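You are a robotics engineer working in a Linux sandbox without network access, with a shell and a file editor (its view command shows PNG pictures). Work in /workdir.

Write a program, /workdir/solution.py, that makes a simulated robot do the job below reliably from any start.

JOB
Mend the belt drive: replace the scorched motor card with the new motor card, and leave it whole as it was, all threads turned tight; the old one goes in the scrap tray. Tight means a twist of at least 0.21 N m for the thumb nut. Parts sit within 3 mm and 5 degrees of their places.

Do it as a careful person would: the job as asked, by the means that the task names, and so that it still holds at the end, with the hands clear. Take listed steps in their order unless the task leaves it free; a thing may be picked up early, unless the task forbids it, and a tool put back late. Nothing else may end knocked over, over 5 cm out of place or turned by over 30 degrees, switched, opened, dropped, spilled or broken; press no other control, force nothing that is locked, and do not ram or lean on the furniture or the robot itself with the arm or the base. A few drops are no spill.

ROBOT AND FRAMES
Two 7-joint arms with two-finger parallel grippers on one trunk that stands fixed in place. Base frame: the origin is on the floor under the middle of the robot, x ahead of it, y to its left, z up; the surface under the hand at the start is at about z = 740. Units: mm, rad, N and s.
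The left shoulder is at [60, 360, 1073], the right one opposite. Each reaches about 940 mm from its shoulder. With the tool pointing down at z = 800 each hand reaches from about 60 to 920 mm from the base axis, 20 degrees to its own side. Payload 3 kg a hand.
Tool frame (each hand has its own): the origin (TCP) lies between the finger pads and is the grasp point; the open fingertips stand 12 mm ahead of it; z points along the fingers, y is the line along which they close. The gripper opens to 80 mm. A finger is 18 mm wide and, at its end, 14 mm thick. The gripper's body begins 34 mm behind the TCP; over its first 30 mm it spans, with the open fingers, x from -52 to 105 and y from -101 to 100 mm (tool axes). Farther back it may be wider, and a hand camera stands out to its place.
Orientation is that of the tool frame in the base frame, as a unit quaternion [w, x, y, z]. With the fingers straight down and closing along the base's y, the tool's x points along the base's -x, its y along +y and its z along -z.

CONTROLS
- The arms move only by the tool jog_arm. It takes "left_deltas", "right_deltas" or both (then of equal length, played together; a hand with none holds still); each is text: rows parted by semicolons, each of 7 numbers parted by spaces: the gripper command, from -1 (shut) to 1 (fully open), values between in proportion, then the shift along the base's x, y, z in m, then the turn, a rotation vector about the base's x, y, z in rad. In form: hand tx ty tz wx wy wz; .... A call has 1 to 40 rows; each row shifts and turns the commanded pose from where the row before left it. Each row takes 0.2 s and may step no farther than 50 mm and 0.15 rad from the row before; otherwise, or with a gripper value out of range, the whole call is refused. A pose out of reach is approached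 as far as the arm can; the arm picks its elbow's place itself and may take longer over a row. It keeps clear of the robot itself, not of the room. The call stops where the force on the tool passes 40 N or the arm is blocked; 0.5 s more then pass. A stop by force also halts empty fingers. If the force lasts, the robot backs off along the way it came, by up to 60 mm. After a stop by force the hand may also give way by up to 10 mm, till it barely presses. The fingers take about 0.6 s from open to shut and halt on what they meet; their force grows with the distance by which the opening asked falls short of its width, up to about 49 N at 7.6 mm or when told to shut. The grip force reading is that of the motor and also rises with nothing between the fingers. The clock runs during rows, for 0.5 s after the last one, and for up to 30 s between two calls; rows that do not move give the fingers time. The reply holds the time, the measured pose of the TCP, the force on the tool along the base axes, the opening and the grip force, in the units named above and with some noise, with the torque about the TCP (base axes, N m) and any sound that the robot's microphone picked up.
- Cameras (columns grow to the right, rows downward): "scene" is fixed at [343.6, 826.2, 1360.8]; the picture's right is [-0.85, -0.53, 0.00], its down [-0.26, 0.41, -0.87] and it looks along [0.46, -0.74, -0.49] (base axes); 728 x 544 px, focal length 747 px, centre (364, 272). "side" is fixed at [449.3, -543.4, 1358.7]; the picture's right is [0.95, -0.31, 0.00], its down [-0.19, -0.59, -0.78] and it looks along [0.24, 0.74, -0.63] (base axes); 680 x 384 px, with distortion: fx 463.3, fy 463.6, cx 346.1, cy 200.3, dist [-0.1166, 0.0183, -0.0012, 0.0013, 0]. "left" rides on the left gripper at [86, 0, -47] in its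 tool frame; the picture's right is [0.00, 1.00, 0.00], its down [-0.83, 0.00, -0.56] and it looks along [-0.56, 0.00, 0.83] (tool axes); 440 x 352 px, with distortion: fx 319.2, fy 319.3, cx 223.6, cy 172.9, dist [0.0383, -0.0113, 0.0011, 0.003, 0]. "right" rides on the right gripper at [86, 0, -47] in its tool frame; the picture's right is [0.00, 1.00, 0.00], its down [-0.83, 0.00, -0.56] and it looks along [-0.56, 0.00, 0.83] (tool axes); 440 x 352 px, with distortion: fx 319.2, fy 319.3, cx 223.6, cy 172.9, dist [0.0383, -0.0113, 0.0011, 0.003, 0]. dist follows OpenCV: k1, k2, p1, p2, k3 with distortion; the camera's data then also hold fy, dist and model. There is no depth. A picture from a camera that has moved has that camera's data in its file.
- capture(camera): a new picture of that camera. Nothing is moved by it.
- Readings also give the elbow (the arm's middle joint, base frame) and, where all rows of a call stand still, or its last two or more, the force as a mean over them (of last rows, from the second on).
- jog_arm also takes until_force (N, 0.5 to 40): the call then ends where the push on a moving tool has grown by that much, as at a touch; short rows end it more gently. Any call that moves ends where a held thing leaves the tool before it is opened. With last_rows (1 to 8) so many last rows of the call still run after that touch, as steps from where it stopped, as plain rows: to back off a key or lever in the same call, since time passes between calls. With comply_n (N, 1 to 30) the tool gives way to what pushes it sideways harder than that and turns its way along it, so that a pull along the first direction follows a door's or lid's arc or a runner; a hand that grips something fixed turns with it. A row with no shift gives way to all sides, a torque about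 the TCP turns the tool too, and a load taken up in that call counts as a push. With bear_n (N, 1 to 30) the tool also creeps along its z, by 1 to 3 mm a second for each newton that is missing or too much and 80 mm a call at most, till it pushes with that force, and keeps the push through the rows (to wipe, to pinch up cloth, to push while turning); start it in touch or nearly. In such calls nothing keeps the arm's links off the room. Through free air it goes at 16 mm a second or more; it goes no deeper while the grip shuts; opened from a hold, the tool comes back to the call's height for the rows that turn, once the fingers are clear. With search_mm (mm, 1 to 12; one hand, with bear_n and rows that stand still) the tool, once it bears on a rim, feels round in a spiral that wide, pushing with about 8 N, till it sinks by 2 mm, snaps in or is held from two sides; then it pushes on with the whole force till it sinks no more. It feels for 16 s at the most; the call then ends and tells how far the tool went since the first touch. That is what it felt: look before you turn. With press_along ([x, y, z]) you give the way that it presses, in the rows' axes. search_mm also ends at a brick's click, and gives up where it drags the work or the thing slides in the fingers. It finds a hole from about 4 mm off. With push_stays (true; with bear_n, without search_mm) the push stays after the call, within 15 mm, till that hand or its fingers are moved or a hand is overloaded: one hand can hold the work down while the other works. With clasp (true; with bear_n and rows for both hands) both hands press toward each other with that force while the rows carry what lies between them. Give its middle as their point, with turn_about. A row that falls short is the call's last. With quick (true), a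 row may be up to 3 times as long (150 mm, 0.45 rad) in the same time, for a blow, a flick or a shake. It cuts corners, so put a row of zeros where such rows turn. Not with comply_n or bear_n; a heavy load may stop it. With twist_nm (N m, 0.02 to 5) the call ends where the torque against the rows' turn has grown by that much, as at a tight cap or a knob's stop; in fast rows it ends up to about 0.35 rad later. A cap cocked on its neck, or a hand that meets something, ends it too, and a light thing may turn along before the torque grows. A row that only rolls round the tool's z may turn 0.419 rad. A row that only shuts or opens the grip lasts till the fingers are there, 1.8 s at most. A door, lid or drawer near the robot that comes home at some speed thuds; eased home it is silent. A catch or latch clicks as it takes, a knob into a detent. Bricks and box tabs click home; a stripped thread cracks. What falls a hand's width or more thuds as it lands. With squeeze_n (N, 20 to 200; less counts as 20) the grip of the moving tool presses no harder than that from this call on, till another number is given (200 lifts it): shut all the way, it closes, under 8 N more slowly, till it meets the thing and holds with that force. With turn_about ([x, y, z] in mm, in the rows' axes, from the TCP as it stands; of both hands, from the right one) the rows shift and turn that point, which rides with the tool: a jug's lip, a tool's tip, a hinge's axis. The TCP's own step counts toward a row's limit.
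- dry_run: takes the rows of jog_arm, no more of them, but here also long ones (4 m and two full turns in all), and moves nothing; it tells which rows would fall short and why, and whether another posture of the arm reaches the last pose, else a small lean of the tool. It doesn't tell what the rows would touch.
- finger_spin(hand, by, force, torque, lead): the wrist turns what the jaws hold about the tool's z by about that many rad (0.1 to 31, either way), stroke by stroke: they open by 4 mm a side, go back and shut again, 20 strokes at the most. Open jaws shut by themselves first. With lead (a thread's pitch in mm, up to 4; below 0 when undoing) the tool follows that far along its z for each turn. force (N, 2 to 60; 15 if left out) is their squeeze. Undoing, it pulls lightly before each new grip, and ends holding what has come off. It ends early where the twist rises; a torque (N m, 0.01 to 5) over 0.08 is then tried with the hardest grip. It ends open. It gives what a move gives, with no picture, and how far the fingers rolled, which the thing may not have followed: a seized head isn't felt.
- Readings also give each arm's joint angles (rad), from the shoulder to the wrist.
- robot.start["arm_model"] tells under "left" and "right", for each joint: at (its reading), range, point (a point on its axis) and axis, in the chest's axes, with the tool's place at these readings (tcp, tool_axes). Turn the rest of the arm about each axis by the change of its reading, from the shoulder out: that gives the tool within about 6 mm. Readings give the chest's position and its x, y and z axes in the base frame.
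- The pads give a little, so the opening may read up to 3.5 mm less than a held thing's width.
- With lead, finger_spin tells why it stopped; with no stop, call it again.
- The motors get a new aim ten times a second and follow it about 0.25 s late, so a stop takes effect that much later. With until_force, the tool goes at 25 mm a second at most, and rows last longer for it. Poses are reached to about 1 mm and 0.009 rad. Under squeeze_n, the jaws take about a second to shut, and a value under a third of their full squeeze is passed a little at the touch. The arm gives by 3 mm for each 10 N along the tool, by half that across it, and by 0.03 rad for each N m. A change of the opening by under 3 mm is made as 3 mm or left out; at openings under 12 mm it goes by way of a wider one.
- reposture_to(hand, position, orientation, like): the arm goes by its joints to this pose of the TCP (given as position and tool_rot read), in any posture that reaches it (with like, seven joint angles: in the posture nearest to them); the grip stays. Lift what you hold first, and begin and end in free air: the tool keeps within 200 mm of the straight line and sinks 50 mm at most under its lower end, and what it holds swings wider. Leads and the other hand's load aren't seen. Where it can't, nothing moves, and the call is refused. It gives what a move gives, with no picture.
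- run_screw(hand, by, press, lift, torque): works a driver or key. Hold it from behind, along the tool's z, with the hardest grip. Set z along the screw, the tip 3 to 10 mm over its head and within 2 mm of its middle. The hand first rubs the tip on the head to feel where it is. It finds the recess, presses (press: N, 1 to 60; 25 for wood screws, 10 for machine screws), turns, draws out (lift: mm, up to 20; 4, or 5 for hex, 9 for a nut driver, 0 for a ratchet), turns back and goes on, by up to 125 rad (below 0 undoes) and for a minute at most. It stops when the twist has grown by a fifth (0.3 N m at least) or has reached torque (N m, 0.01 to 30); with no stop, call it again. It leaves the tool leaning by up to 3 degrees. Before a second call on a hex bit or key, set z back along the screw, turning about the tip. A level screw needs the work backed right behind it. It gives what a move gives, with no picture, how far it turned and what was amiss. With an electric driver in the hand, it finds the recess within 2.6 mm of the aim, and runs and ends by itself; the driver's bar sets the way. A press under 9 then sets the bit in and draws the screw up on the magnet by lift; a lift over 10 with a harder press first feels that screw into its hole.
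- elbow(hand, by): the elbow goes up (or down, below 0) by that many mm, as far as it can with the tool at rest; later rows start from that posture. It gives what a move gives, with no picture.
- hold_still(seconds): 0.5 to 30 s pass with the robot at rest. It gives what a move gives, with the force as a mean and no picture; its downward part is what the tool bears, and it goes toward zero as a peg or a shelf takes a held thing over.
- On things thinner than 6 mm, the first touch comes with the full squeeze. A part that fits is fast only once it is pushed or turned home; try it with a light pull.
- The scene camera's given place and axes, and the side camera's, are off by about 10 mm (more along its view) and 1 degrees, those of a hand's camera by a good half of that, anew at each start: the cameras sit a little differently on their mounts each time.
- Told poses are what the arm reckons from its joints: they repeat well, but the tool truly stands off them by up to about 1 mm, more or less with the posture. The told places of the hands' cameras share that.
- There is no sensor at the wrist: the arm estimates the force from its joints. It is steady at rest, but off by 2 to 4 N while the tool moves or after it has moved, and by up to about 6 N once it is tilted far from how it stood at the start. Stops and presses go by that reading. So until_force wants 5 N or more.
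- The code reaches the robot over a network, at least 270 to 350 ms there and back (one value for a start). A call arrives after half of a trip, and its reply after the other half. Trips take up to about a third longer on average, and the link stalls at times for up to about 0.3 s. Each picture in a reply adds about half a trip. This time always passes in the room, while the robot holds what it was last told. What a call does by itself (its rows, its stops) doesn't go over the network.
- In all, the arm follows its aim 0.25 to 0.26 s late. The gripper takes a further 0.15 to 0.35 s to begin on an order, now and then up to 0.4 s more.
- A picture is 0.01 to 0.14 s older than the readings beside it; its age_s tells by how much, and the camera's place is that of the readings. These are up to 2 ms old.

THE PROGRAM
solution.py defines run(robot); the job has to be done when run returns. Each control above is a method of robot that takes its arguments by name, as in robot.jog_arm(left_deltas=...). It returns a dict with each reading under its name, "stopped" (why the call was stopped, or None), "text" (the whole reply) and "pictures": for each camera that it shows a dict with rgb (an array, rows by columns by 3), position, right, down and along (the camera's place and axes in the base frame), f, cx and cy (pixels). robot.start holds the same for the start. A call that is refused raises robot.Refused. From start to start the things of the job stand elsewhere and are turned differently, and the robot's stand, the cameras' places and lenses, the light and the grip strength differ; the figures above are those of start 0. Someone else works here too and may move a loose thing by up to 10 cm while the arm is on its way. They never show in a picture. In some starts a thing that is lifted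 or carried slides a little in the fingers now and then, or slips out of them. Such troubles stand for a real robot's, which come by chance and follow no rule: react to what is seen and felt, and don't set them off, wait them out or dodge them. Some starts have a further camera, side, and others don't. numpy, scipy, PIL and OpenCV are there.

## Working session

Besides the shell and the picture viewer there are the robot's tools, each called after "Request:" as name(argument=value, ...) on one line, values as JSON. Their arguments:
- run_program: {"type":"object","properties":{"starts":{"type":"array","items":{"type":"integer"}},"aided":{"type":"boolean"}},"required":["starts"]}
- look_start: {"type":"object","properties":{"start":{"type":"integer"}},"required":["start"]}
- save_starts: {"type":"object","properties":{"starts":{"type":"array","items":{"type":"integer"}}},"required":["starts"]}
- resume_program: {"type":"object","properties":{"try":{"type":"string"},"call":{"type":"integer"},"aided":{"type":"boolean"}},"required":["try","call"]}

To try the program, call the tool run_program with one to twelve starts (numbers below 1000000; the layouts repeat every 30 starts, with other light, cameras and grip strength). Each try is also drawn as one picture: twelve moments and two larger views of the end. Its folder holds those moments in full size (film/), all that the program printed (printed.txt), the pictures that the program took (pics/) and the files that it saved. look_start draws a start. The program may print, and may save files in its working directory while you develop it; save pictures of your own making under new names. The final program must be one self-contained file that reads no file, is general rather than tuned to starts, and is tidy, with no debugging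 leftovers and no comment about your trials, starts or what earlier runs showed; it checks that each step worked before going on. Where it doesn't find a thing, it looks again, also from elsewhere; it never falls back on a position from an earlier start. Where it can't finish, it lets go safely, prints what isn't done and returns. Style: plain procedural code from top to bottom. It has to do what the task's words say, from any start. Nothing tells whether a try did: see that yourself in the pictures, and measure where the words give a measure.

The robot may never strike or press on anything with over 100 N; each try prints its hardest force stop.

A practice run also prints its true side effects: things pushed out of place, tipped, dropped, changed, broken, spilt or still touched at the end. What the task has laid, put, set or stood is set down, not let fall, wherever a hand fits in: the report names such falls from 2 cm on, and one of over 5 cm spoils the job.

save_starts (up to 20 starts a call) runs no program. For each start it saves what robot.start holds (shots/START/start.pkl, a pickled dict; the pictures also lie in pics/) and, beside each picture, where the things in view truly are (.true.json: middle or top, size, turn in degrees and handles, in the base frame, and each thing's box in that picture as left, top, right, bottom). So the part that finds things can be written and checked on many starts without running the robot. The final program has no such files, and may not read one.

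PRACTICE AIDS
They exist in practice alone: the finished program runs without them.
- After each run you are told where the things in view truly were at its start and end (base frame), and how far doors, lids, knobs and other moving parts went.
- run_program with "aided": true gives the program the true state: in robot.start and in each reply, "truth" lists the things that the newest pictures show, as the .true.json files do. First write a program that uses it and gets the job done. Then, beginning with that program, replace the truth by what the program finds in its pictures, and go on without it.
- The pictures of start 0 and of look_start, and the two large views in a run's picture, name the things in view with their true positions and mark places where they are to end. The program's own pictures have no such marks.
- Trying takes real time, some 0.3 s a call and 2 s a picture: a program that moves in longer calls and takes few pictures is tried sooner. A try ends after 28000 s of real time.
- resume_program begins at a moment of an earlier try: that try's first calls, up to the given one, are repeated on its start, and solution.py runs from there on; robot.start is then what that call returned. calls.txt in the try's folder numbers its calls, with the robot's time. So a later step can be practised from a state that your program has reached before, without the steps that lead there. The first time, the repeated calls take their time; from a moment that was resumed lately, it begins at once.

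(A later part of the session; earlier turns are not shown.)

```bash
cd /workdir && wc -l src/*.py && ls dev runs | head -100 && cat src/a_geom.py src/b_parts.py
```

```text
  152 src/a_geom.py
   83 src/b_parts.py
  315 src/c_vision.py
  204 src/d_motion.py
  234 src/e_plan.py
  214 src/f_handle.py
  271 src/g_job.py
 1473 total
dev:
base.py
build.sh
cal0.pkl
e1.py
e2.py
e3.py
e4.py
e5.py
e6.py
e7.py
e8.py
geo.py
lay.py
lay2.py
lg.sh
maps.pkl
mock.py
mont.py
off.py
s1.py
s2.py
s3.py
s4.py
s5.py
s6.py
s7.py
s8.py
s9.py
slides.py
src_bak1
src_bak2
t1.py
t2.py
t3.py
topd.py
vis.py
wrap.py

runs:
003_start0
004_start0
005_start0
005_start9
006_start0
008_start0
009_start0
010_start0
011_start0
012_start0
013_start31
013_start32
013_start33
013_start34
013_start35
013_start37
013_start38
013_start41
013_start42
013_start51
013_start52
013_start59
014_start0
014_start35
014_start37
014_start41
014_start52
014_start59
015_start59
016_start0
016_start35
016_start37
016_start41
016_start52
016_start59
017_start0
017_start32
017_start34
017_start35
017_start37
017_start41
017_start52
017_start59
from contextlib import suppress
from itertools import islice, product

import cv2
import numpy as np
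from scipy.spatial.transform import Rotation

# ---------------------------------------------------------------- frames (4 x 4, mm, degrees)


def frame(x=0.0, y=0.0, z=0.0, yaw=0.0, pitch=0.0, roll=0.0):
    T = np.eye(4)
    T[:3, :3] = Rotation.from_euler('ZYX', [yaw, pitch, roll], degrees=True).as_matrix()
    T[:3, 3] = x, y, z
    return T


def nudge(v):
    """The frame of a shift v[:3] and a rotation vector v[3:] in degrees."""
    T = np.eye(4)
    T[:3, :3] = cv2.Rodrigues(np.radians(np.asarray(v[3:6], float)))[0]
    T[:3, 3] = v[:3]
    return T


def inv(T):
    out = np.eye(4)
    out[:3, :3] = T[:3, :3].T
    out[:3, 3] = -T[:3, :3].T @ T[:3, 3]
    return out


def apply(T, points):
    return np.asarray(points, float) @ T[:3, :3].T + T[:3, 3]


def moved(T, x=0.0, y=0.0, z=0.0):
    return frame(x, y, z) @ T


def at_height(T, z):
    return moved(T, z=z - T[2, 3])


def turned(T, rotation):
    """T turned about its own origin by a rotation vector in the base's axes."""
    return frame(*T[:3, 3]) @ nudge([0, 0, 0, *rotation]) @ frame(*-T[:3, 3]) @ T


def yaw_of(T):
    return np.degrees(np.arctan2(T[1, 0], T[0, 0]))


def wrap(angle, period=360.0):
    return (angle + period / 2) % period - period / 2


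def turn_between(A, B):
    return np.degrees(Rotation.from_matrix(B[:3, :3] @ A[:3, :3].T).as_rotvec())


def gap(A, B):
    """How far two frames lie apart, in mm and in degrees."""
    return np.linalg.norm(A[:3, 3] - B[:3, 3]), np.linalg.norm(turn_between(A, B))


def fingers_down(x=0.0, y=0.0, z=0.0, yaw=0.0, pitch=0.0):
    """A tool frame that points down. A positive pitch lifts the hand's camera."""
    return frame(x, y, z, yaw, pitch) @ np.diag([-1.0, 1.0, -1.0, 1.0])


# ---------------------------------------------------------------- solid models

OTHER, GREEN, STEEL, BLUE, YELLOW, DARK, LIGHT, RED = range(8)


def prism(outline, low, high, colour, edges=True):
    outline = np.asarray(outline, float)
    n = len(outline)
    side = np.roll(outline, -1, 0) - outline
    normals = np.c_[side[:, 1], -side[:, 0], np.zeros(n)] / np.linalg.norm(side, axis=1)[:, None]
    normals = np.r_[normals, [[0, 0, -1], [0, 0, 1]]]
    corners = np.r_[np.c_[outline, np.full(n, low)], np.c_[outline, np.full(n, high)]]
    offsets = (normals @ corners.T).max(1)
    return dict(corners=corners, normals=normals, offsets=offsets, colour=colour, edges=edges,
                flat=high - low < 0.1)


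def box(x, y, length, width, low, high, colour, edges=True):
    signs = np.array([[-1, -1], [1, -1], [1, 1], [-1, 1]])
    return prism([x, y] + signs * [length / 2, width / 2], low, high, colour, edges)


def cylinder(x, y, diameter, low, high, colour, edges=True):
    a = np.arange(20) * np.pi / 10
    return prism([x, y] + np.c_[np.cos(a), np.sin(a)] * diameter * 0.503, low, high, colour, edges)


def shifted(solids, x=0.0, y=0.0, z=0.0):
    return [dict(s, corners=s['corners'] + [x, y, z], offsets=s['offsets'] + s['normals'] @ [x, y, z])
            for s in solids]


def model(solids, spacing=3.0):
    """Solids with points sampled along their edges; seams within one colour are left out."""
    rows = []
    for s in solids:
        n = len(s['corners']) // 2
        for i in range(n if s['edges'] else 0):
            j = (i + 1) % n
            lines = [(n + i, n + j, i, n + 1)]
            if not s['flat']:
                lines += [(i, j, i, n), (j, n + j, i, j)]
            for a, b, face_a, face_b in lines:
                start, run = s['corners'][a], s['corners'][b] - s['corners'][a]
                length = np.linalg.norm(run)
                count = max(1, int(length / spacing))
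                normal_a, normal_b = s['normals'][face_a], s['normals'][face_b]
                points = start + np.outer((np.arange(count) + 0.5) / count, run)
                seam = np.zeros(count, bool)
                for other in solids:
                    if other is not s and other['colour'] == s['colour'] and not s['flat']:
                        for step in (normal_a - normal_b, normal_b - normal_a):
                            depth = (points + 0.1 * step) @ other['normals'].T - other['offsets']
                            seam |= (depth < 0).all(1)
                outward = normal_a if s['flat'] else normal_a + normal_b
                if s['flat']:
                    normal_a = normal_b
                kind = s['flat'] or normal_a @ normal_b < 0.7, s['flat'], s['colour']
                rows += [np.r_[p, run / length, normal_a, normal_b, outward, kind] for p in points[~seam]]
    rows = np.array(rows)
    return dict(solids=solids, points=rows[:, :3], tangents=rows[:, 3:6], normal_a=rows[:, 6:9],
                normal_b=rows[:, 9:12], outward=rows[:, 12:15], sharp=rows[:, 15] > 0, mark=rows[:, 16] > 0,
                colour=rows[:, 17], corners=np.concatenate([s['corners'] for s in solids]))


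def hidden(points, eye, solids):
    """Which of the points the solids hide from the eye."""
    result = np.zeros(len(points), bool)
    for s in solids:
        if s['flat']:
            continue
        room = s['offsets'] - 0.15 - s['normals'] @ eye
        rate = (points - eye) @ s['normals'].T
        rate = np.where(np.abs(rate) < 1e-9, 1e-9, rate)
        t = room / rate
        enter = np.where(rate < 0, t, 0).max(1)
        leave = np.where(rate > 0, t, 1).min(1)
        result |= np.maximum(enter, 0) < np.minimum(leave, 1)
    return result


# ---------------------------------------------------------------- the parts, each with z = 0 at its foot

TABLE = 740.0
HEIGHT_DOUBT = 0.3
STUD_X, STUD_TOP = 77.0, 141.0
COVER_Z, NUT_Z, PLATE_Z, FILTER_Z, COMB_Z, CARD_Z = 48.0, 130.0, 92.0, 109.0, 64.0, 15.0
COMB_X, HOLDER_Z = 42.0, 5.0


def card_solids(colour):
    tops = [box(x, 0, length, 2.2, 53.4, 58.6, colour) for x, length in ((-59, 19), (0, 69), (59, 19))]
    return [box(0, 0, 137, 2.2, 0, 53.5, colour), box(0, 0, 32, 10, 57.4, 72.4, colour)] + tops


NUT = [cylinder(0, 0, 28, 4, 16.3, YELLOW), cylinder(0, 0, 6, 17, 17, DARK)]
COVER = [box(0, 0, 180, 122, 0, 82, STEEL), box(0, 0, 50, 14, 96, 108, DARK, False),
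         box(0, 0, 46, 8, 82, 96, DARK, False)]
COVER += [box(7 * i, y, 3, 32, 82.05, 82.05, DARK) for i in range(-6, 7) for y in (-33.5, 33.5)]
FILTER = [box(0, 0, 58, 58, 0, 14, LIGHT), box(0, 0, 48, 48, 14.05, 14.05, DARK)]
PLATE = [box(0, 0, 170, 100, 0, 2.3, LIGHT), box(0, 0, 50, 50, 2.3, 20.6, DARK)]
COMB = [box(0, 0, 14, 84, 0, 19.3, YELLOW)]
CARD = card_solids(BLUE)
HOLDER = [box(0, 0, 160, 48, 0, 11, DARK), box(0, -16, 71, 12.4, 11.05, 11.05, LIGHT)]
HOLDER += [box(x, 0, 14, 16, 11, 24, DARK, False) for x in (-59, 59)]
TRAY = [box(0, 0, 184, 114, 0, 4, RED, False)] + [box(x, 0, 3, 104, 0, 25, RED) for x in (-93.5, 93.5)]
TRAY += [box(0, y, 174, 3, 0, 25, RED) for y in (-58.5, 58.5)]
BASE = [box(0, 0, 180, 122, 0, 48, LIGHT)]
CLOSED = BASE + shifted(COVER, z=COVER_Z) + shifted(NUT, -STUD_X, 0, NUT_Z) + shifted(NUT, STUD_X, 0, NUT_Z)
CHASSIS = [box(0, y, 180, 2.7, 0, 46, LIGHT) for y in (-59.65, 59.65)]
CHASSIS += [box(x, 0, 14.6, 109.4, 46, PLATE_Z, LIGHT) for x in (-77.4, 77.4)]
CHASSIS += shifted(card_solids(RED), 0, -30, CARD_Z) + shifted(card_solids(GREEN), 0, 30, CARD_Z)

STUDS = [cylinder(x, 0, 5.8, PLATE_Z, STUD_TOP, LIGHT) for x in (-STUD_X, STUD_X)]
HAND = [box(-8.5, 0, 87, 202, -130, -34, LIGHT), box(70, 0, 70, 50, -80, -34, DARK),
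        box(0, 0, 120, 120, -270, -130, LIGHT)]


def part(name, solids, colours, **traits):
    """Grip is the tool's frame in the part's, seat the part's in the drive's. From entry down it is guided in."""
    return dict(dict(name=name, shape=model(solids), colours=colours, period=180, squeeze=200, pose=None, on=None,
                     hands=('left', 'right'), rests=0.0), **traits)


drive = part('drive', CLOSED, [STEEL], grip=fingers_down(z=148), opening=40, width=13.8)
holder = part('card holder', HOLDER + shifted(CARD, z=HOLDER_Z), [BLUE])
tray = part('scrap tray', TRAY, [RED])
nuts = [part('thumb nut', NUT, [YELLOW], period=15, grip=fingers_down(z=14), opening=42, width=26.7,
             on=drive, seat=frame(x, 0, NUT_Z), entry=15, rests=6.0, hands=('left',)) for x in (-STUD_X, STUD_X)]
cover = part('cover', COVER, [STEEL], grip=fingers_down(z=100), opening=40, width=13.8,
             on=drive, seat=frame(z=COVER_Z), entry=53)
air_filter = part('air filter', FILTER, [LIGHT, DARK], period=90, grip=fingers_down(z=13), opening=76, width=57.5,
                  squeeze=25, on=drive, seat=frame(z=FILTER_Z), entry=10)
plate = part('fan plate', PLATE, [LIGHT, DARK], grip=fingers_down(z=17), opening=70, width=49.7,
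             on=drive, seat=frame(z=PLATE_Z), entry=54)
combs = [part('card comb', COMB, [YELLOW], grip=fingers_down(0, -19, 23, -90, 22), opening=22, width=13.2,
              on=drive, seat=frame(x, 0, COMB_Z), entry=15) for x in (-COMB_X, COMB_X)]
old_card, new_card = (part(name, CARD, [BLUE], grip=fingers_down(z=67, pitch=10), opening=20, width=9.5,
                           on=on, seat=frame(z=CARD_Z), entry=82, rests=3.3)
                      for name, on in (('scorched card', drive), ('new card', holder)))
CASING = nuts + [cover, air_filter, plate] + combs
PARKING_ORDER = [cover, plate] + nuts + combs + [air_filter]
THINGS = CASING + [old_card, new_card, drive, holder, tray]


def rest_on(thing, carrier):
    """Notes that the thing is now in the drive, in the holder or (None) on its own, and how these look for it."""
    thing['on'] = carrier
    closed = cover['on'] is drive
    solids = BASE + STUDS if closed else CHASSIS + STUDS
    for t in nuts + [cover] if closed else THINGS:
        if t['on'] is drive:
            solids = solids + shifted(t['shape']['solids'], *t['seat'][:3, 3])
    drive['shape'] = model(solids)
    stocked = new_card['on'] is holder
    holder.update(shape=model(HOLDER + shifted(CARD, z=HOLDER_Z) * stocked), colours=[BLUE if stocked else DARK])


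def whereabouts(thing):
    if thing['on'] is None:
        return thing['pose']
    return thing['on']['pose'] @ (thing['seat'] if thing['on'] is drive else frame(z=HOLDER_Z))
```

```bash
cd /workdir && cat src/c_vision.py
```

```text
# ---------------------------------------------------------------- pictures

MOUNT = np.array([[0, -0.8262, -0.5633, 86.0], [1, 0, 0, 0], [0, -0.5633, 0.8262, -47.0], [0, 0, 0, 1]])
mount_error = {'left': np.eye(4), 'right': np.eye(4)}
calibrated = {'left': False, 'right': False}


def make_view(hand, picture, opening, load=None):
    told = np.eye(4)
    told[:3] = np.c_[picture['right'], picture['down'], picture['along'], picture['position']]
    told[:3, :3] = Rotation.from_matrix(told[:3, :3]).as_matrix()
    rgb = cv2.GaussianBlur(picture['rgb'].astype(np.float32), (0, 0), 0.7)
    return dict(hand=hand, told=told, tool=told @ inv(MOUNT), opening=opening, load=load, rgb=rgb,
                colours=classify(rgb), focal=np.array([picture['f'], picture.get('fy', picture['f'])]),
                centre=np.array([picture['cx'], picture['cy']]), dist=picture.get('dist', np.zeros(5)))


def classify(rgb):
    r, g, b = np.moveaxis(cv2.GaussianBlur(rgb, (0, 0), 0.7) + 4, 2, 0)
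    brightest = np.maximum(np.maximum(r, g), b)
    colours = np.where(brightest < 105, DARK, LIGHT).astype(np.uint8)
    colours[(g > 1.5 * r) & (g > 1.1 * b) & (g > 24)] = GREEN
    colours[(b > 1.3 * r) & (b > 1.05 * g) & (b > 45)] = STEEL
    colours[(b > 2.0 * r) & (b > 1.55 * g) & (b > 45)] = BLUE
    colours[(r > 1.5 * b) & (g > 1.3 * b) & (r > 0.85 * g) & (r > 50)] = YELLOW
    colours[(r > 1.6 * g) & (r > 1.6 * b) & (r > 50)] = RED
    return colours


def camera(view):
    return view['told'] @ mount_error[view['hand']]


def pixels(view, points):
    """Where points, given in the camera's frame, show in the picture."""
    xy = np.clip(points[..., :2] / np.maximum(points[..., 2:], 1.0), -1.6, 1.6)
    x, y = xy[..., 0], xy[..., 1]
    k1, k2, p1, p2, k3 = view['dist']
    r = x * x + y * y
    scale = 1 + r * (k1 + r * (k2 + r * k3))
    bent = np.stack([x * scale + 2 * p1 * x * y + p2 * (r + 2 * x * x),
                     y * scale + 2 * p2 * x * y + p1 * (r + 2 * y * y)], -1)
    return bent * view['focal'] + view['centre']


def on_plane(view, uv, z):
    """The points at height z that these pixels show."""
    flat = (np.asarray(uv, float).reshape(-1, 1, 2) - view['centre']) / view['focal']
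    xy = cv2.undistortPoints(flat, np.eye(3), np.asarray(view['dist'], float)).reshape(-1, 2)
    C = camera(view)
    rays = np.c_[xy, np.ones(len(xy))] @ C[:3, :3].T
    return C[:3, 3] + rays * ((z - C[2, 3]) / np.minimum(rays[:, 2], -1e-3))[:, None]


def in_picture(view, uv, margin=0.0):
    height, width = view['colours'].shape
    return ((uv >= margin) & (uv <= [width - 1 - margin, height - 1 - margin])).all(-1)


def finger_mask(view):
    """The pixels that the hand's own fingers, and the load between them, may cover."""
    key = 'fingers', mount_error[view['hand']].tobytes()
    if key not in view:
        spare = 1.5 if calibrated[view['hand']] else 11.0
        mask = np.zeros(view['colours'].shape, np.uint8)
        to_camera = inv(MOUNT @ mount_error[view['hand']])
        for side in (-1, 1):
            for thick, wide, back, tip in ((15, 19, -14, 12), (26, 22, -36, -12)):
                corners = box(0, side * (view['opening'] + thick) / 2, wide + 2 * spare, thick + 2 * spare,
                              back, tip + spare, DARK)['corners']
                uv = pixels(view, apply(to_camera, corners))
                cv2.fillConvexPoly(mask, cv2.convexHull(np.round(uv).astype(np.int32)), 1)
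        if view['load']:
            load = render(view, view['load']['thing']['shape'], to_camera @ view['load']['grasp']) < 255
            mask |= cv2.dilate(load.astype(np.uint8), np.ones((15, 15), np.uint8))
        view[key] = mask > 0
    return view[key]


def open_to_view(view, uv, margin=0.0):
    ok = in_picture(view, uv, margin)
    at = np.round(uv[ok]).astype(int)
    ok[ok] = ~finger_mask(view)[at[:, 1], at[:, 0]]
    return ok


# ---------------------------------------------------------------- fitting a model to a picture's edges


def match_edges(view, shape, to_camera, reach):
    """For each edge point of the model in sight, the picture's edge across it within reach (mm)."""
    eye = inv(to_camera)[:3, 3]
    points = shape['points']
    front_a = ((eye - points) * shape['normal_a']).sum(1) > 0
    front_b = ((eye - points) * shape['normal_b']).sum(1) > 0
    rim = front_a != front_b
    index = np.flatnonzero((rim | (front_a & shape['sharp'])) & ~(shape['mark'] & (reach > 3.5)))
    seen = apply(to_camera, points[index])
    index = index[open_to_view(view, pixels(view, seen), 3) & (seen[:, 2] > 15)]
    index = index[~hidden(points[index], eye, shape['solids'])]
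    points = points[index]
    seen = apply(to_camera, points)
    uv = pixels(view, seen)
    if len(points) == 0:
        return dict(points=points, across=uv, target=uv, weight=np.zeros(0), span=np.zeros(0), count=0)
    along = pixels(view, apply(to_camera, points + 0.5 * shape['tangents'][index])) - uv
    along /= np.linalg.norm(along, axis=1)[:, None] + 1e-9
    across = along[:, ::-1] * [1, -1]
    outward = pixels(view, apply(to_camera, points + 0.5 * shape['outward'][index])) - uv
    across *= np.where((across * outward).sum(1) < 0, -1, 1)[:, None]
    span = np.clip(reach * view['focal'][0] / seen[:, 2], 1.5, 30)
    limit = np.ceil(span.max()) + 2.5
    steps = np.arange(-limit, limit + 0.1, 0.5)
    at = (uv[:, None] + steps[:, None] * across[:, None]).astype(np.float32)
    profile = sum(cv2.remap(view['rgb'], at + (slide * along[:, None]).astype(np.float32), None, cv2.INTER_LINEAR,
                            borderMode=cv2.BORDER_REPLICATE) for slide in (-1.2, 0, 1.2)) / 3
    own = cv2.remap(view['colours'], at, None, cv2.INTER_NEAREST) == shape['colour'][index, None]
    change = profile[:, 4:] - profile[:, :-4]
    slope = np.linalg.norm(change, axis=2)
    before, peak, after, steps = slope[:, 2:-4], slope[:, 3:-3], slope[:, 4:-2], steps[5:-5]
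    peaks = (peak >= before) & (peak > after) & (peak > 9) & (np.abs(steps) <= span[:, None])
    brighter_outside = change[:, 3:-3].sum(2) > 0
    peaks &= ~shape['mark'][index, None] | (brighter_outside == (shape['colour'][index, None] == DARK))
    merit = peaks * np.sqrt(peak) * np.exp(-(steps / span[:, None]) ** 2)
    merit *= 1 + rim[index, None] * (own[:, :-10] & ~own[:, 10:])
    best = merit.argmax(1)
    before, peak, after = (a[np.arange(len(best)), best] for a in (before, peak, after))
    offset = steps[best] + 0.25 * (before - after) / np.minimum(before - 2 * peak + after, -1e-3)
    found = peaks.any(1)
    return dict(points=points[found], across=across[found], target=(uv + offset[:, None] * across)[found],
                weight=np.minimum(peak[found] / 40, 1), span=span[found], count=len(points))


def misses(view, match, to_camera):
    return ((pixels(view, apply(to_camera, match['points'])) - match['target']) * match['across']).sum(1)


def solve(views, matches, place, x, sigma, slack=0.6, rounds=3):
    """Robust least squares for x, with a prior of 0 +- sigma; place(view, x) is model to camera."""
    def residuals(x):
        return np.concatenate([misses(v, m, place(v, x)) for v, m in zip(views, matches)])

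    weight = np.concatenate([m['weight'] for m in matches])
    tolerance = slack * np.concatenate([m['span'] for m in matches])
    for _ in range(rounds):
        r = residuals(x)
        J = np.stack([(residuals(x + 0.01 * e) - r) / 0.01 for e in np.eye(len(x))], 1)
        w = 0.5 * weight / (1 + (r / tolerance) ** 2) ** 2
        x = x - np.linalg.solve((J.T * w) @ J + np.diag(sigma ** -2.0), (J.T * w) @ r + x / sigma ** 2)
    return x


def fit(views, shape, place, sigma, reaches=(6, 4, 3, 2, 1), x=None):
    """Returns the fitted x and the share of the model's edges that the pictures then bear out."""
    sigma = np.asarray(sigma, float)
    x = np.zeros(len(sigma)) if x is None else x
    for reach in reaches:
        matches = [match_edges(v, shape, place(v, x), reach) for v in views]
        x = solve(views, matches, place, x, sigma)
    close = sum((np.abs(misses(v, m, place(v, x))) < 1.0).sum() for v, m in zip(views, matches))
    return x, close / max(sum(m['count'] for m in matches), 20)


def fit_resting(views, shape, T, reaches=(6, 4, 3, 2, 1)):
    """Refines place and heading of a thing that rests on something level."""
    def pose(x):
        return frame(T[0, 3] + x[0], T[1, 3] + x[1], T[2, 3], x[2]) @ frame(*-T[:3, 3]) @ T

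    x, quality = fit(views, shape, lambda v, x: inv(camera(v)) @ pose(x), [15, 15, 10], reaches)
    return pose(x), quality


def fit_free(views, shape, T, sigma=(10, 10, 10, 5, 5, 5), reaches=(6, 4, 3, 2, 1)):
    x, quality = fit(views, shape, lambda v, x: inv(camera(v)) @ T @ nudge(x), sigma, reaches)
    return T @ nudge(x), quality


def match_card_ends(view, to_camera):
    """Matches the foot's corner and the tab's shoulder of a card that is seen edge-on, or gives None."""
    points = np.array([[68.5, 0, 0], [16, 0, 57.4]]) * [np.sign(inv(to_camera)[0, 3]), 1, 1]
    uv = pixels(view, apply(to_camera, points))
    rows, columns = np.indices(view['colours'].shape)
    corridor = np.abs(columns - np.interp(rows, uv[:, 1], uv[:, 0])) < 26
    blue = ((view['colours'] == BLUE) & corridor).sum(1)
    bluish = (np.isin(view['colours'], (BLUE, STEEL)) & corridor).sum(1)
    tip, shoulder = np.round(uv[:, 1]).astype(int)
    corners = [r for r in range(max(tip - 40, 4), tip + 40) if bluish[r:r + 12].min() > 1 and not bluish[r - 4:r - 2].any()]
    steps = [(blue[r:r + 4].mean() - blue[r - 4:r].mean(), r) for r in range(shoulder - 60, shoulder + 20)]
    if not corners or max(steps)[0] < 10:
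        return None
    uv[:, 1] = corners[0] - 1.5, max(steps)[1] - 0.5
    return dict(points=points, across=np.array([[0, 1], [0, 1]]), target=uv, weight=np.full(2, 4), span=np.full(2, 99))


def calibrate(views, shape, poses):
    """Finds the camera's true seat on the hand from views of one thing, fitted in each view alone."""
    hand = views[0]['hand']
    matches = [match_edges(v, shape, inv(camera(v)) @ T, 1) for v, T in zip(views, poses)]
    middle = np.mean([T[:3, 3] for T in poses], 0)
    start = frame(middle[0], middle[1], TABLE, yaw_of(poses[0]))

    def pose(x):
        return start @ frame(x[6], x[7], x[8], x[9])

    def place(view, x):
        return inv(view['told'] @ nudge(x[:6])) @ pose(x)

    sigma = np.array([8, 8, 8, 1, 1, 1, 30, 30, HEIGHT_DOUBT, 5.0])
    x = solve(views, matches, place, np.zeros(10), sigma, 100, 4)
    x = solve(views, matches, place, x, sigma, 2, 4)
    x, quality = fit(views, shape, place, sigma, (1.5, 1), x)
    mount_error[hand] = nudge(x[:6])
    return pose(x), quality


# ---------------------------------------------------------------- searching a picture for a model


def render(view, shape, to_camera, scale=1.0):
    """The colours that the model would show, 255 where it is not."""
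    height, width = view['colours'].shape
    canvas = np.full((int(height * scale), int(width * scale)), 255, np.uint8)
    eye = inv(to_camera)[:3, 3]
    for s in sorted(shape['solids'], key=lambda s: s['corners'][:, 2].mean() * np.sign(eye[2])):
        seen = apply(to_camera, s['corners'])
        if seen[:, 2].min() > 5 and not (s['flat'] and eye[2] < s['corners'][0, 2]):
            hull = cv2.convexHull(np.round(pixels(view, seen) * scale * 8).astype(np.int32))
            cv2.fillConvexPoly(canvas, hull, int(s['colour']), shift=3)
    return canvas


LIKENESS = np.array([  # rows: the colour expected; columns: the colour seen
    [0, 0, 0, 0, 0, 0, 0, 0],
    [0, 1, 0, 0, 0, .3, 0, 0],
    [0, -1, 1, .4, -1, .1, -.5, -1],
    [0, -1, .5, 1, -.5, .2, -.3, -1],
    [0, -.4, -1, -1, 1, 0, 0, 0],
    [0, -.6, -.3, -.3, -1, 1, 0, -1],
    [0, -.6, -.6, -1, -.3, .2, 1, -1],
    [0, -1, -1, -1, -.5, -.3, -.5, 1]], np.float32)


def likeness(view, shape, T):
    """How well the picture's colours bear out the model there (1 at best), and how much of it is in sight."""
    canvas = render(view, shape, inv(camera(view)) @ T)
    inside = (canvas < 255) & ~finger_mask(view)
    if inside.sum() < 30:
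        return -1.0, 0.0
    outline = cv2.convexHull(pixels(view, apply(inv(camera(view)) @ T, shape['corners'])).astype(np.float32))
    seen = np.zeros(canvas.shape, np.uint8)
    cv2.fillConvexPoly(seen, outline.astype(np.int32), 1)
    share = (seen & ~finger_mask(view)).sum() / max(cv2.contourArea(outline), 1)
    return LIKENESS[canvas[inside], view['colours'][inside]].mean(), min(share, 1.0)


def slide_model(view, shape, T, radius, scale):
    """Slides the model's picture by up to radius (mm); returns the best score and the pose that goes with it."""
    to_camera = inv(camera(view)) @ T
    canvas = render(view, shape, to_camera, scale)
    if (canvas < 255).sum() < 12:
        return -1.0, T
    middle = shape['corners'].mean(0)
    seen = apply(to_camera, middle)
    pad = int(min(radius * view['focal'][0] * scale / seen[2], 60)) + 1
    rim = (cv2.dilate((canvas < 255).astype(np.uint8), np.ones((7, 7), np.uint8)) > 0) & (canvas == 255)
    left, top, width, height = cv2.boundingRect((rim | (canvas < 255)).astype(np.uint8))
    colours = np.where(finger_mask(view), OTHER, view['colours']).astype(np.uint8)
    colours = cv2.resize(colours, canvas.shape[::-1], interpolation=cv2.INTER_NEAREST)
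    colours = np.pad(colours, pad)[top:top + height + 2 * pad, left:left + width + 2 * pad]
    canvas, rim = (a[top:top + height, left:left + width] for a in (canvas, rim))
    shown = [c for c in np.unique(canvas) if c < 255]
    areas = np.array([(canvas == c).sum() for c in shown])
    score = 0.4 * cv2.matchTemplate(LIKENESS[GREEN][colours], (rim / max(rim.sum(), 1)).astype(np.float32),
                                    cv2.TM_CCORR)
    for c, area, part in zip(shown, areas, np.sqrt(areas) / np.sqrt(areas).sum()):
        score += cv2.matchTemplate(LIKENESS[c][colours], (canvas == c).astype(np.float32), cv2.TM_CCORR) * part / area
    row, column = np.unravel_index(score.argmax(), score.shape)
    middle = apply(T, middle)
    there = on_plane(view, pixels(view, seen) + (np.array([column, row]) - pad) / scale, middle[2])[0]
    return score.max(), moved(T, *(there - middle))


def search(view, shape, guesses, radius, keep=3):
    """The best of the guessed poses of a resting thing, slid into place and fitted: (pose, quality)."""
    size = np.ptp(shape['corners'], axis=0).max()
    tried = []
    for T in guesses:
        distance = np.linalg.norm(T[:3, 3] - camera(view)[:3, 3])
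        scale = min(1.0, 90 * distance / (size * view['focal'][0]))
        tried.append((*slide_model(view, shape, T, radius, scale), scale))
    best = None, -1.0
    for _, T, scale in sorted(tried, key=lambda t: -t[0])[:keep]:
        T = slide_model(view, shape, T, radius / 2, scale)[1]
        T, quality = fit_resting([view], shape, T)
        alike, share = likeness(view, shape, T)
        quality = np.sqrt(quality * max(alike, 0)) * min(1.0, share / 0.3)
        if quality > best[1]:
            best = T, quality
    return best


def blobs(view, wanted, z, least_area, most_area=np.inf):
    """Middles (at height z) of the patches of the wanted colours whose area (mm2) lies in these bounds."""
    mask = (np.isin(view['colours'], wanted) & ~finger_mask(view)).astype(np.uint8)
    mask = cv2.morphologyEx(mask, cv2.MORPH_CLOSE, np.ones((5, 5), np.uint8))
    mask = cv2.morphologyEx(mask, cv2.MORPH_OPEN, np.ones((3, 3), np.uint8))
    _, _, stats, centres = cv2.connectedComponentsWithStats(mask)
    found = []
    for area, centre in sorted(zip(stats[1:, 4], centres[1:]), key=lambda b: -b[0]):
        point = on_plane(view, centre, z)[0]
        if least_area < area * (np.linalg.norm(point - camera(view)[:3, 3]) / view['focal'][0]) ** 2 < most_area:
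            found.append(point)
    return found
```

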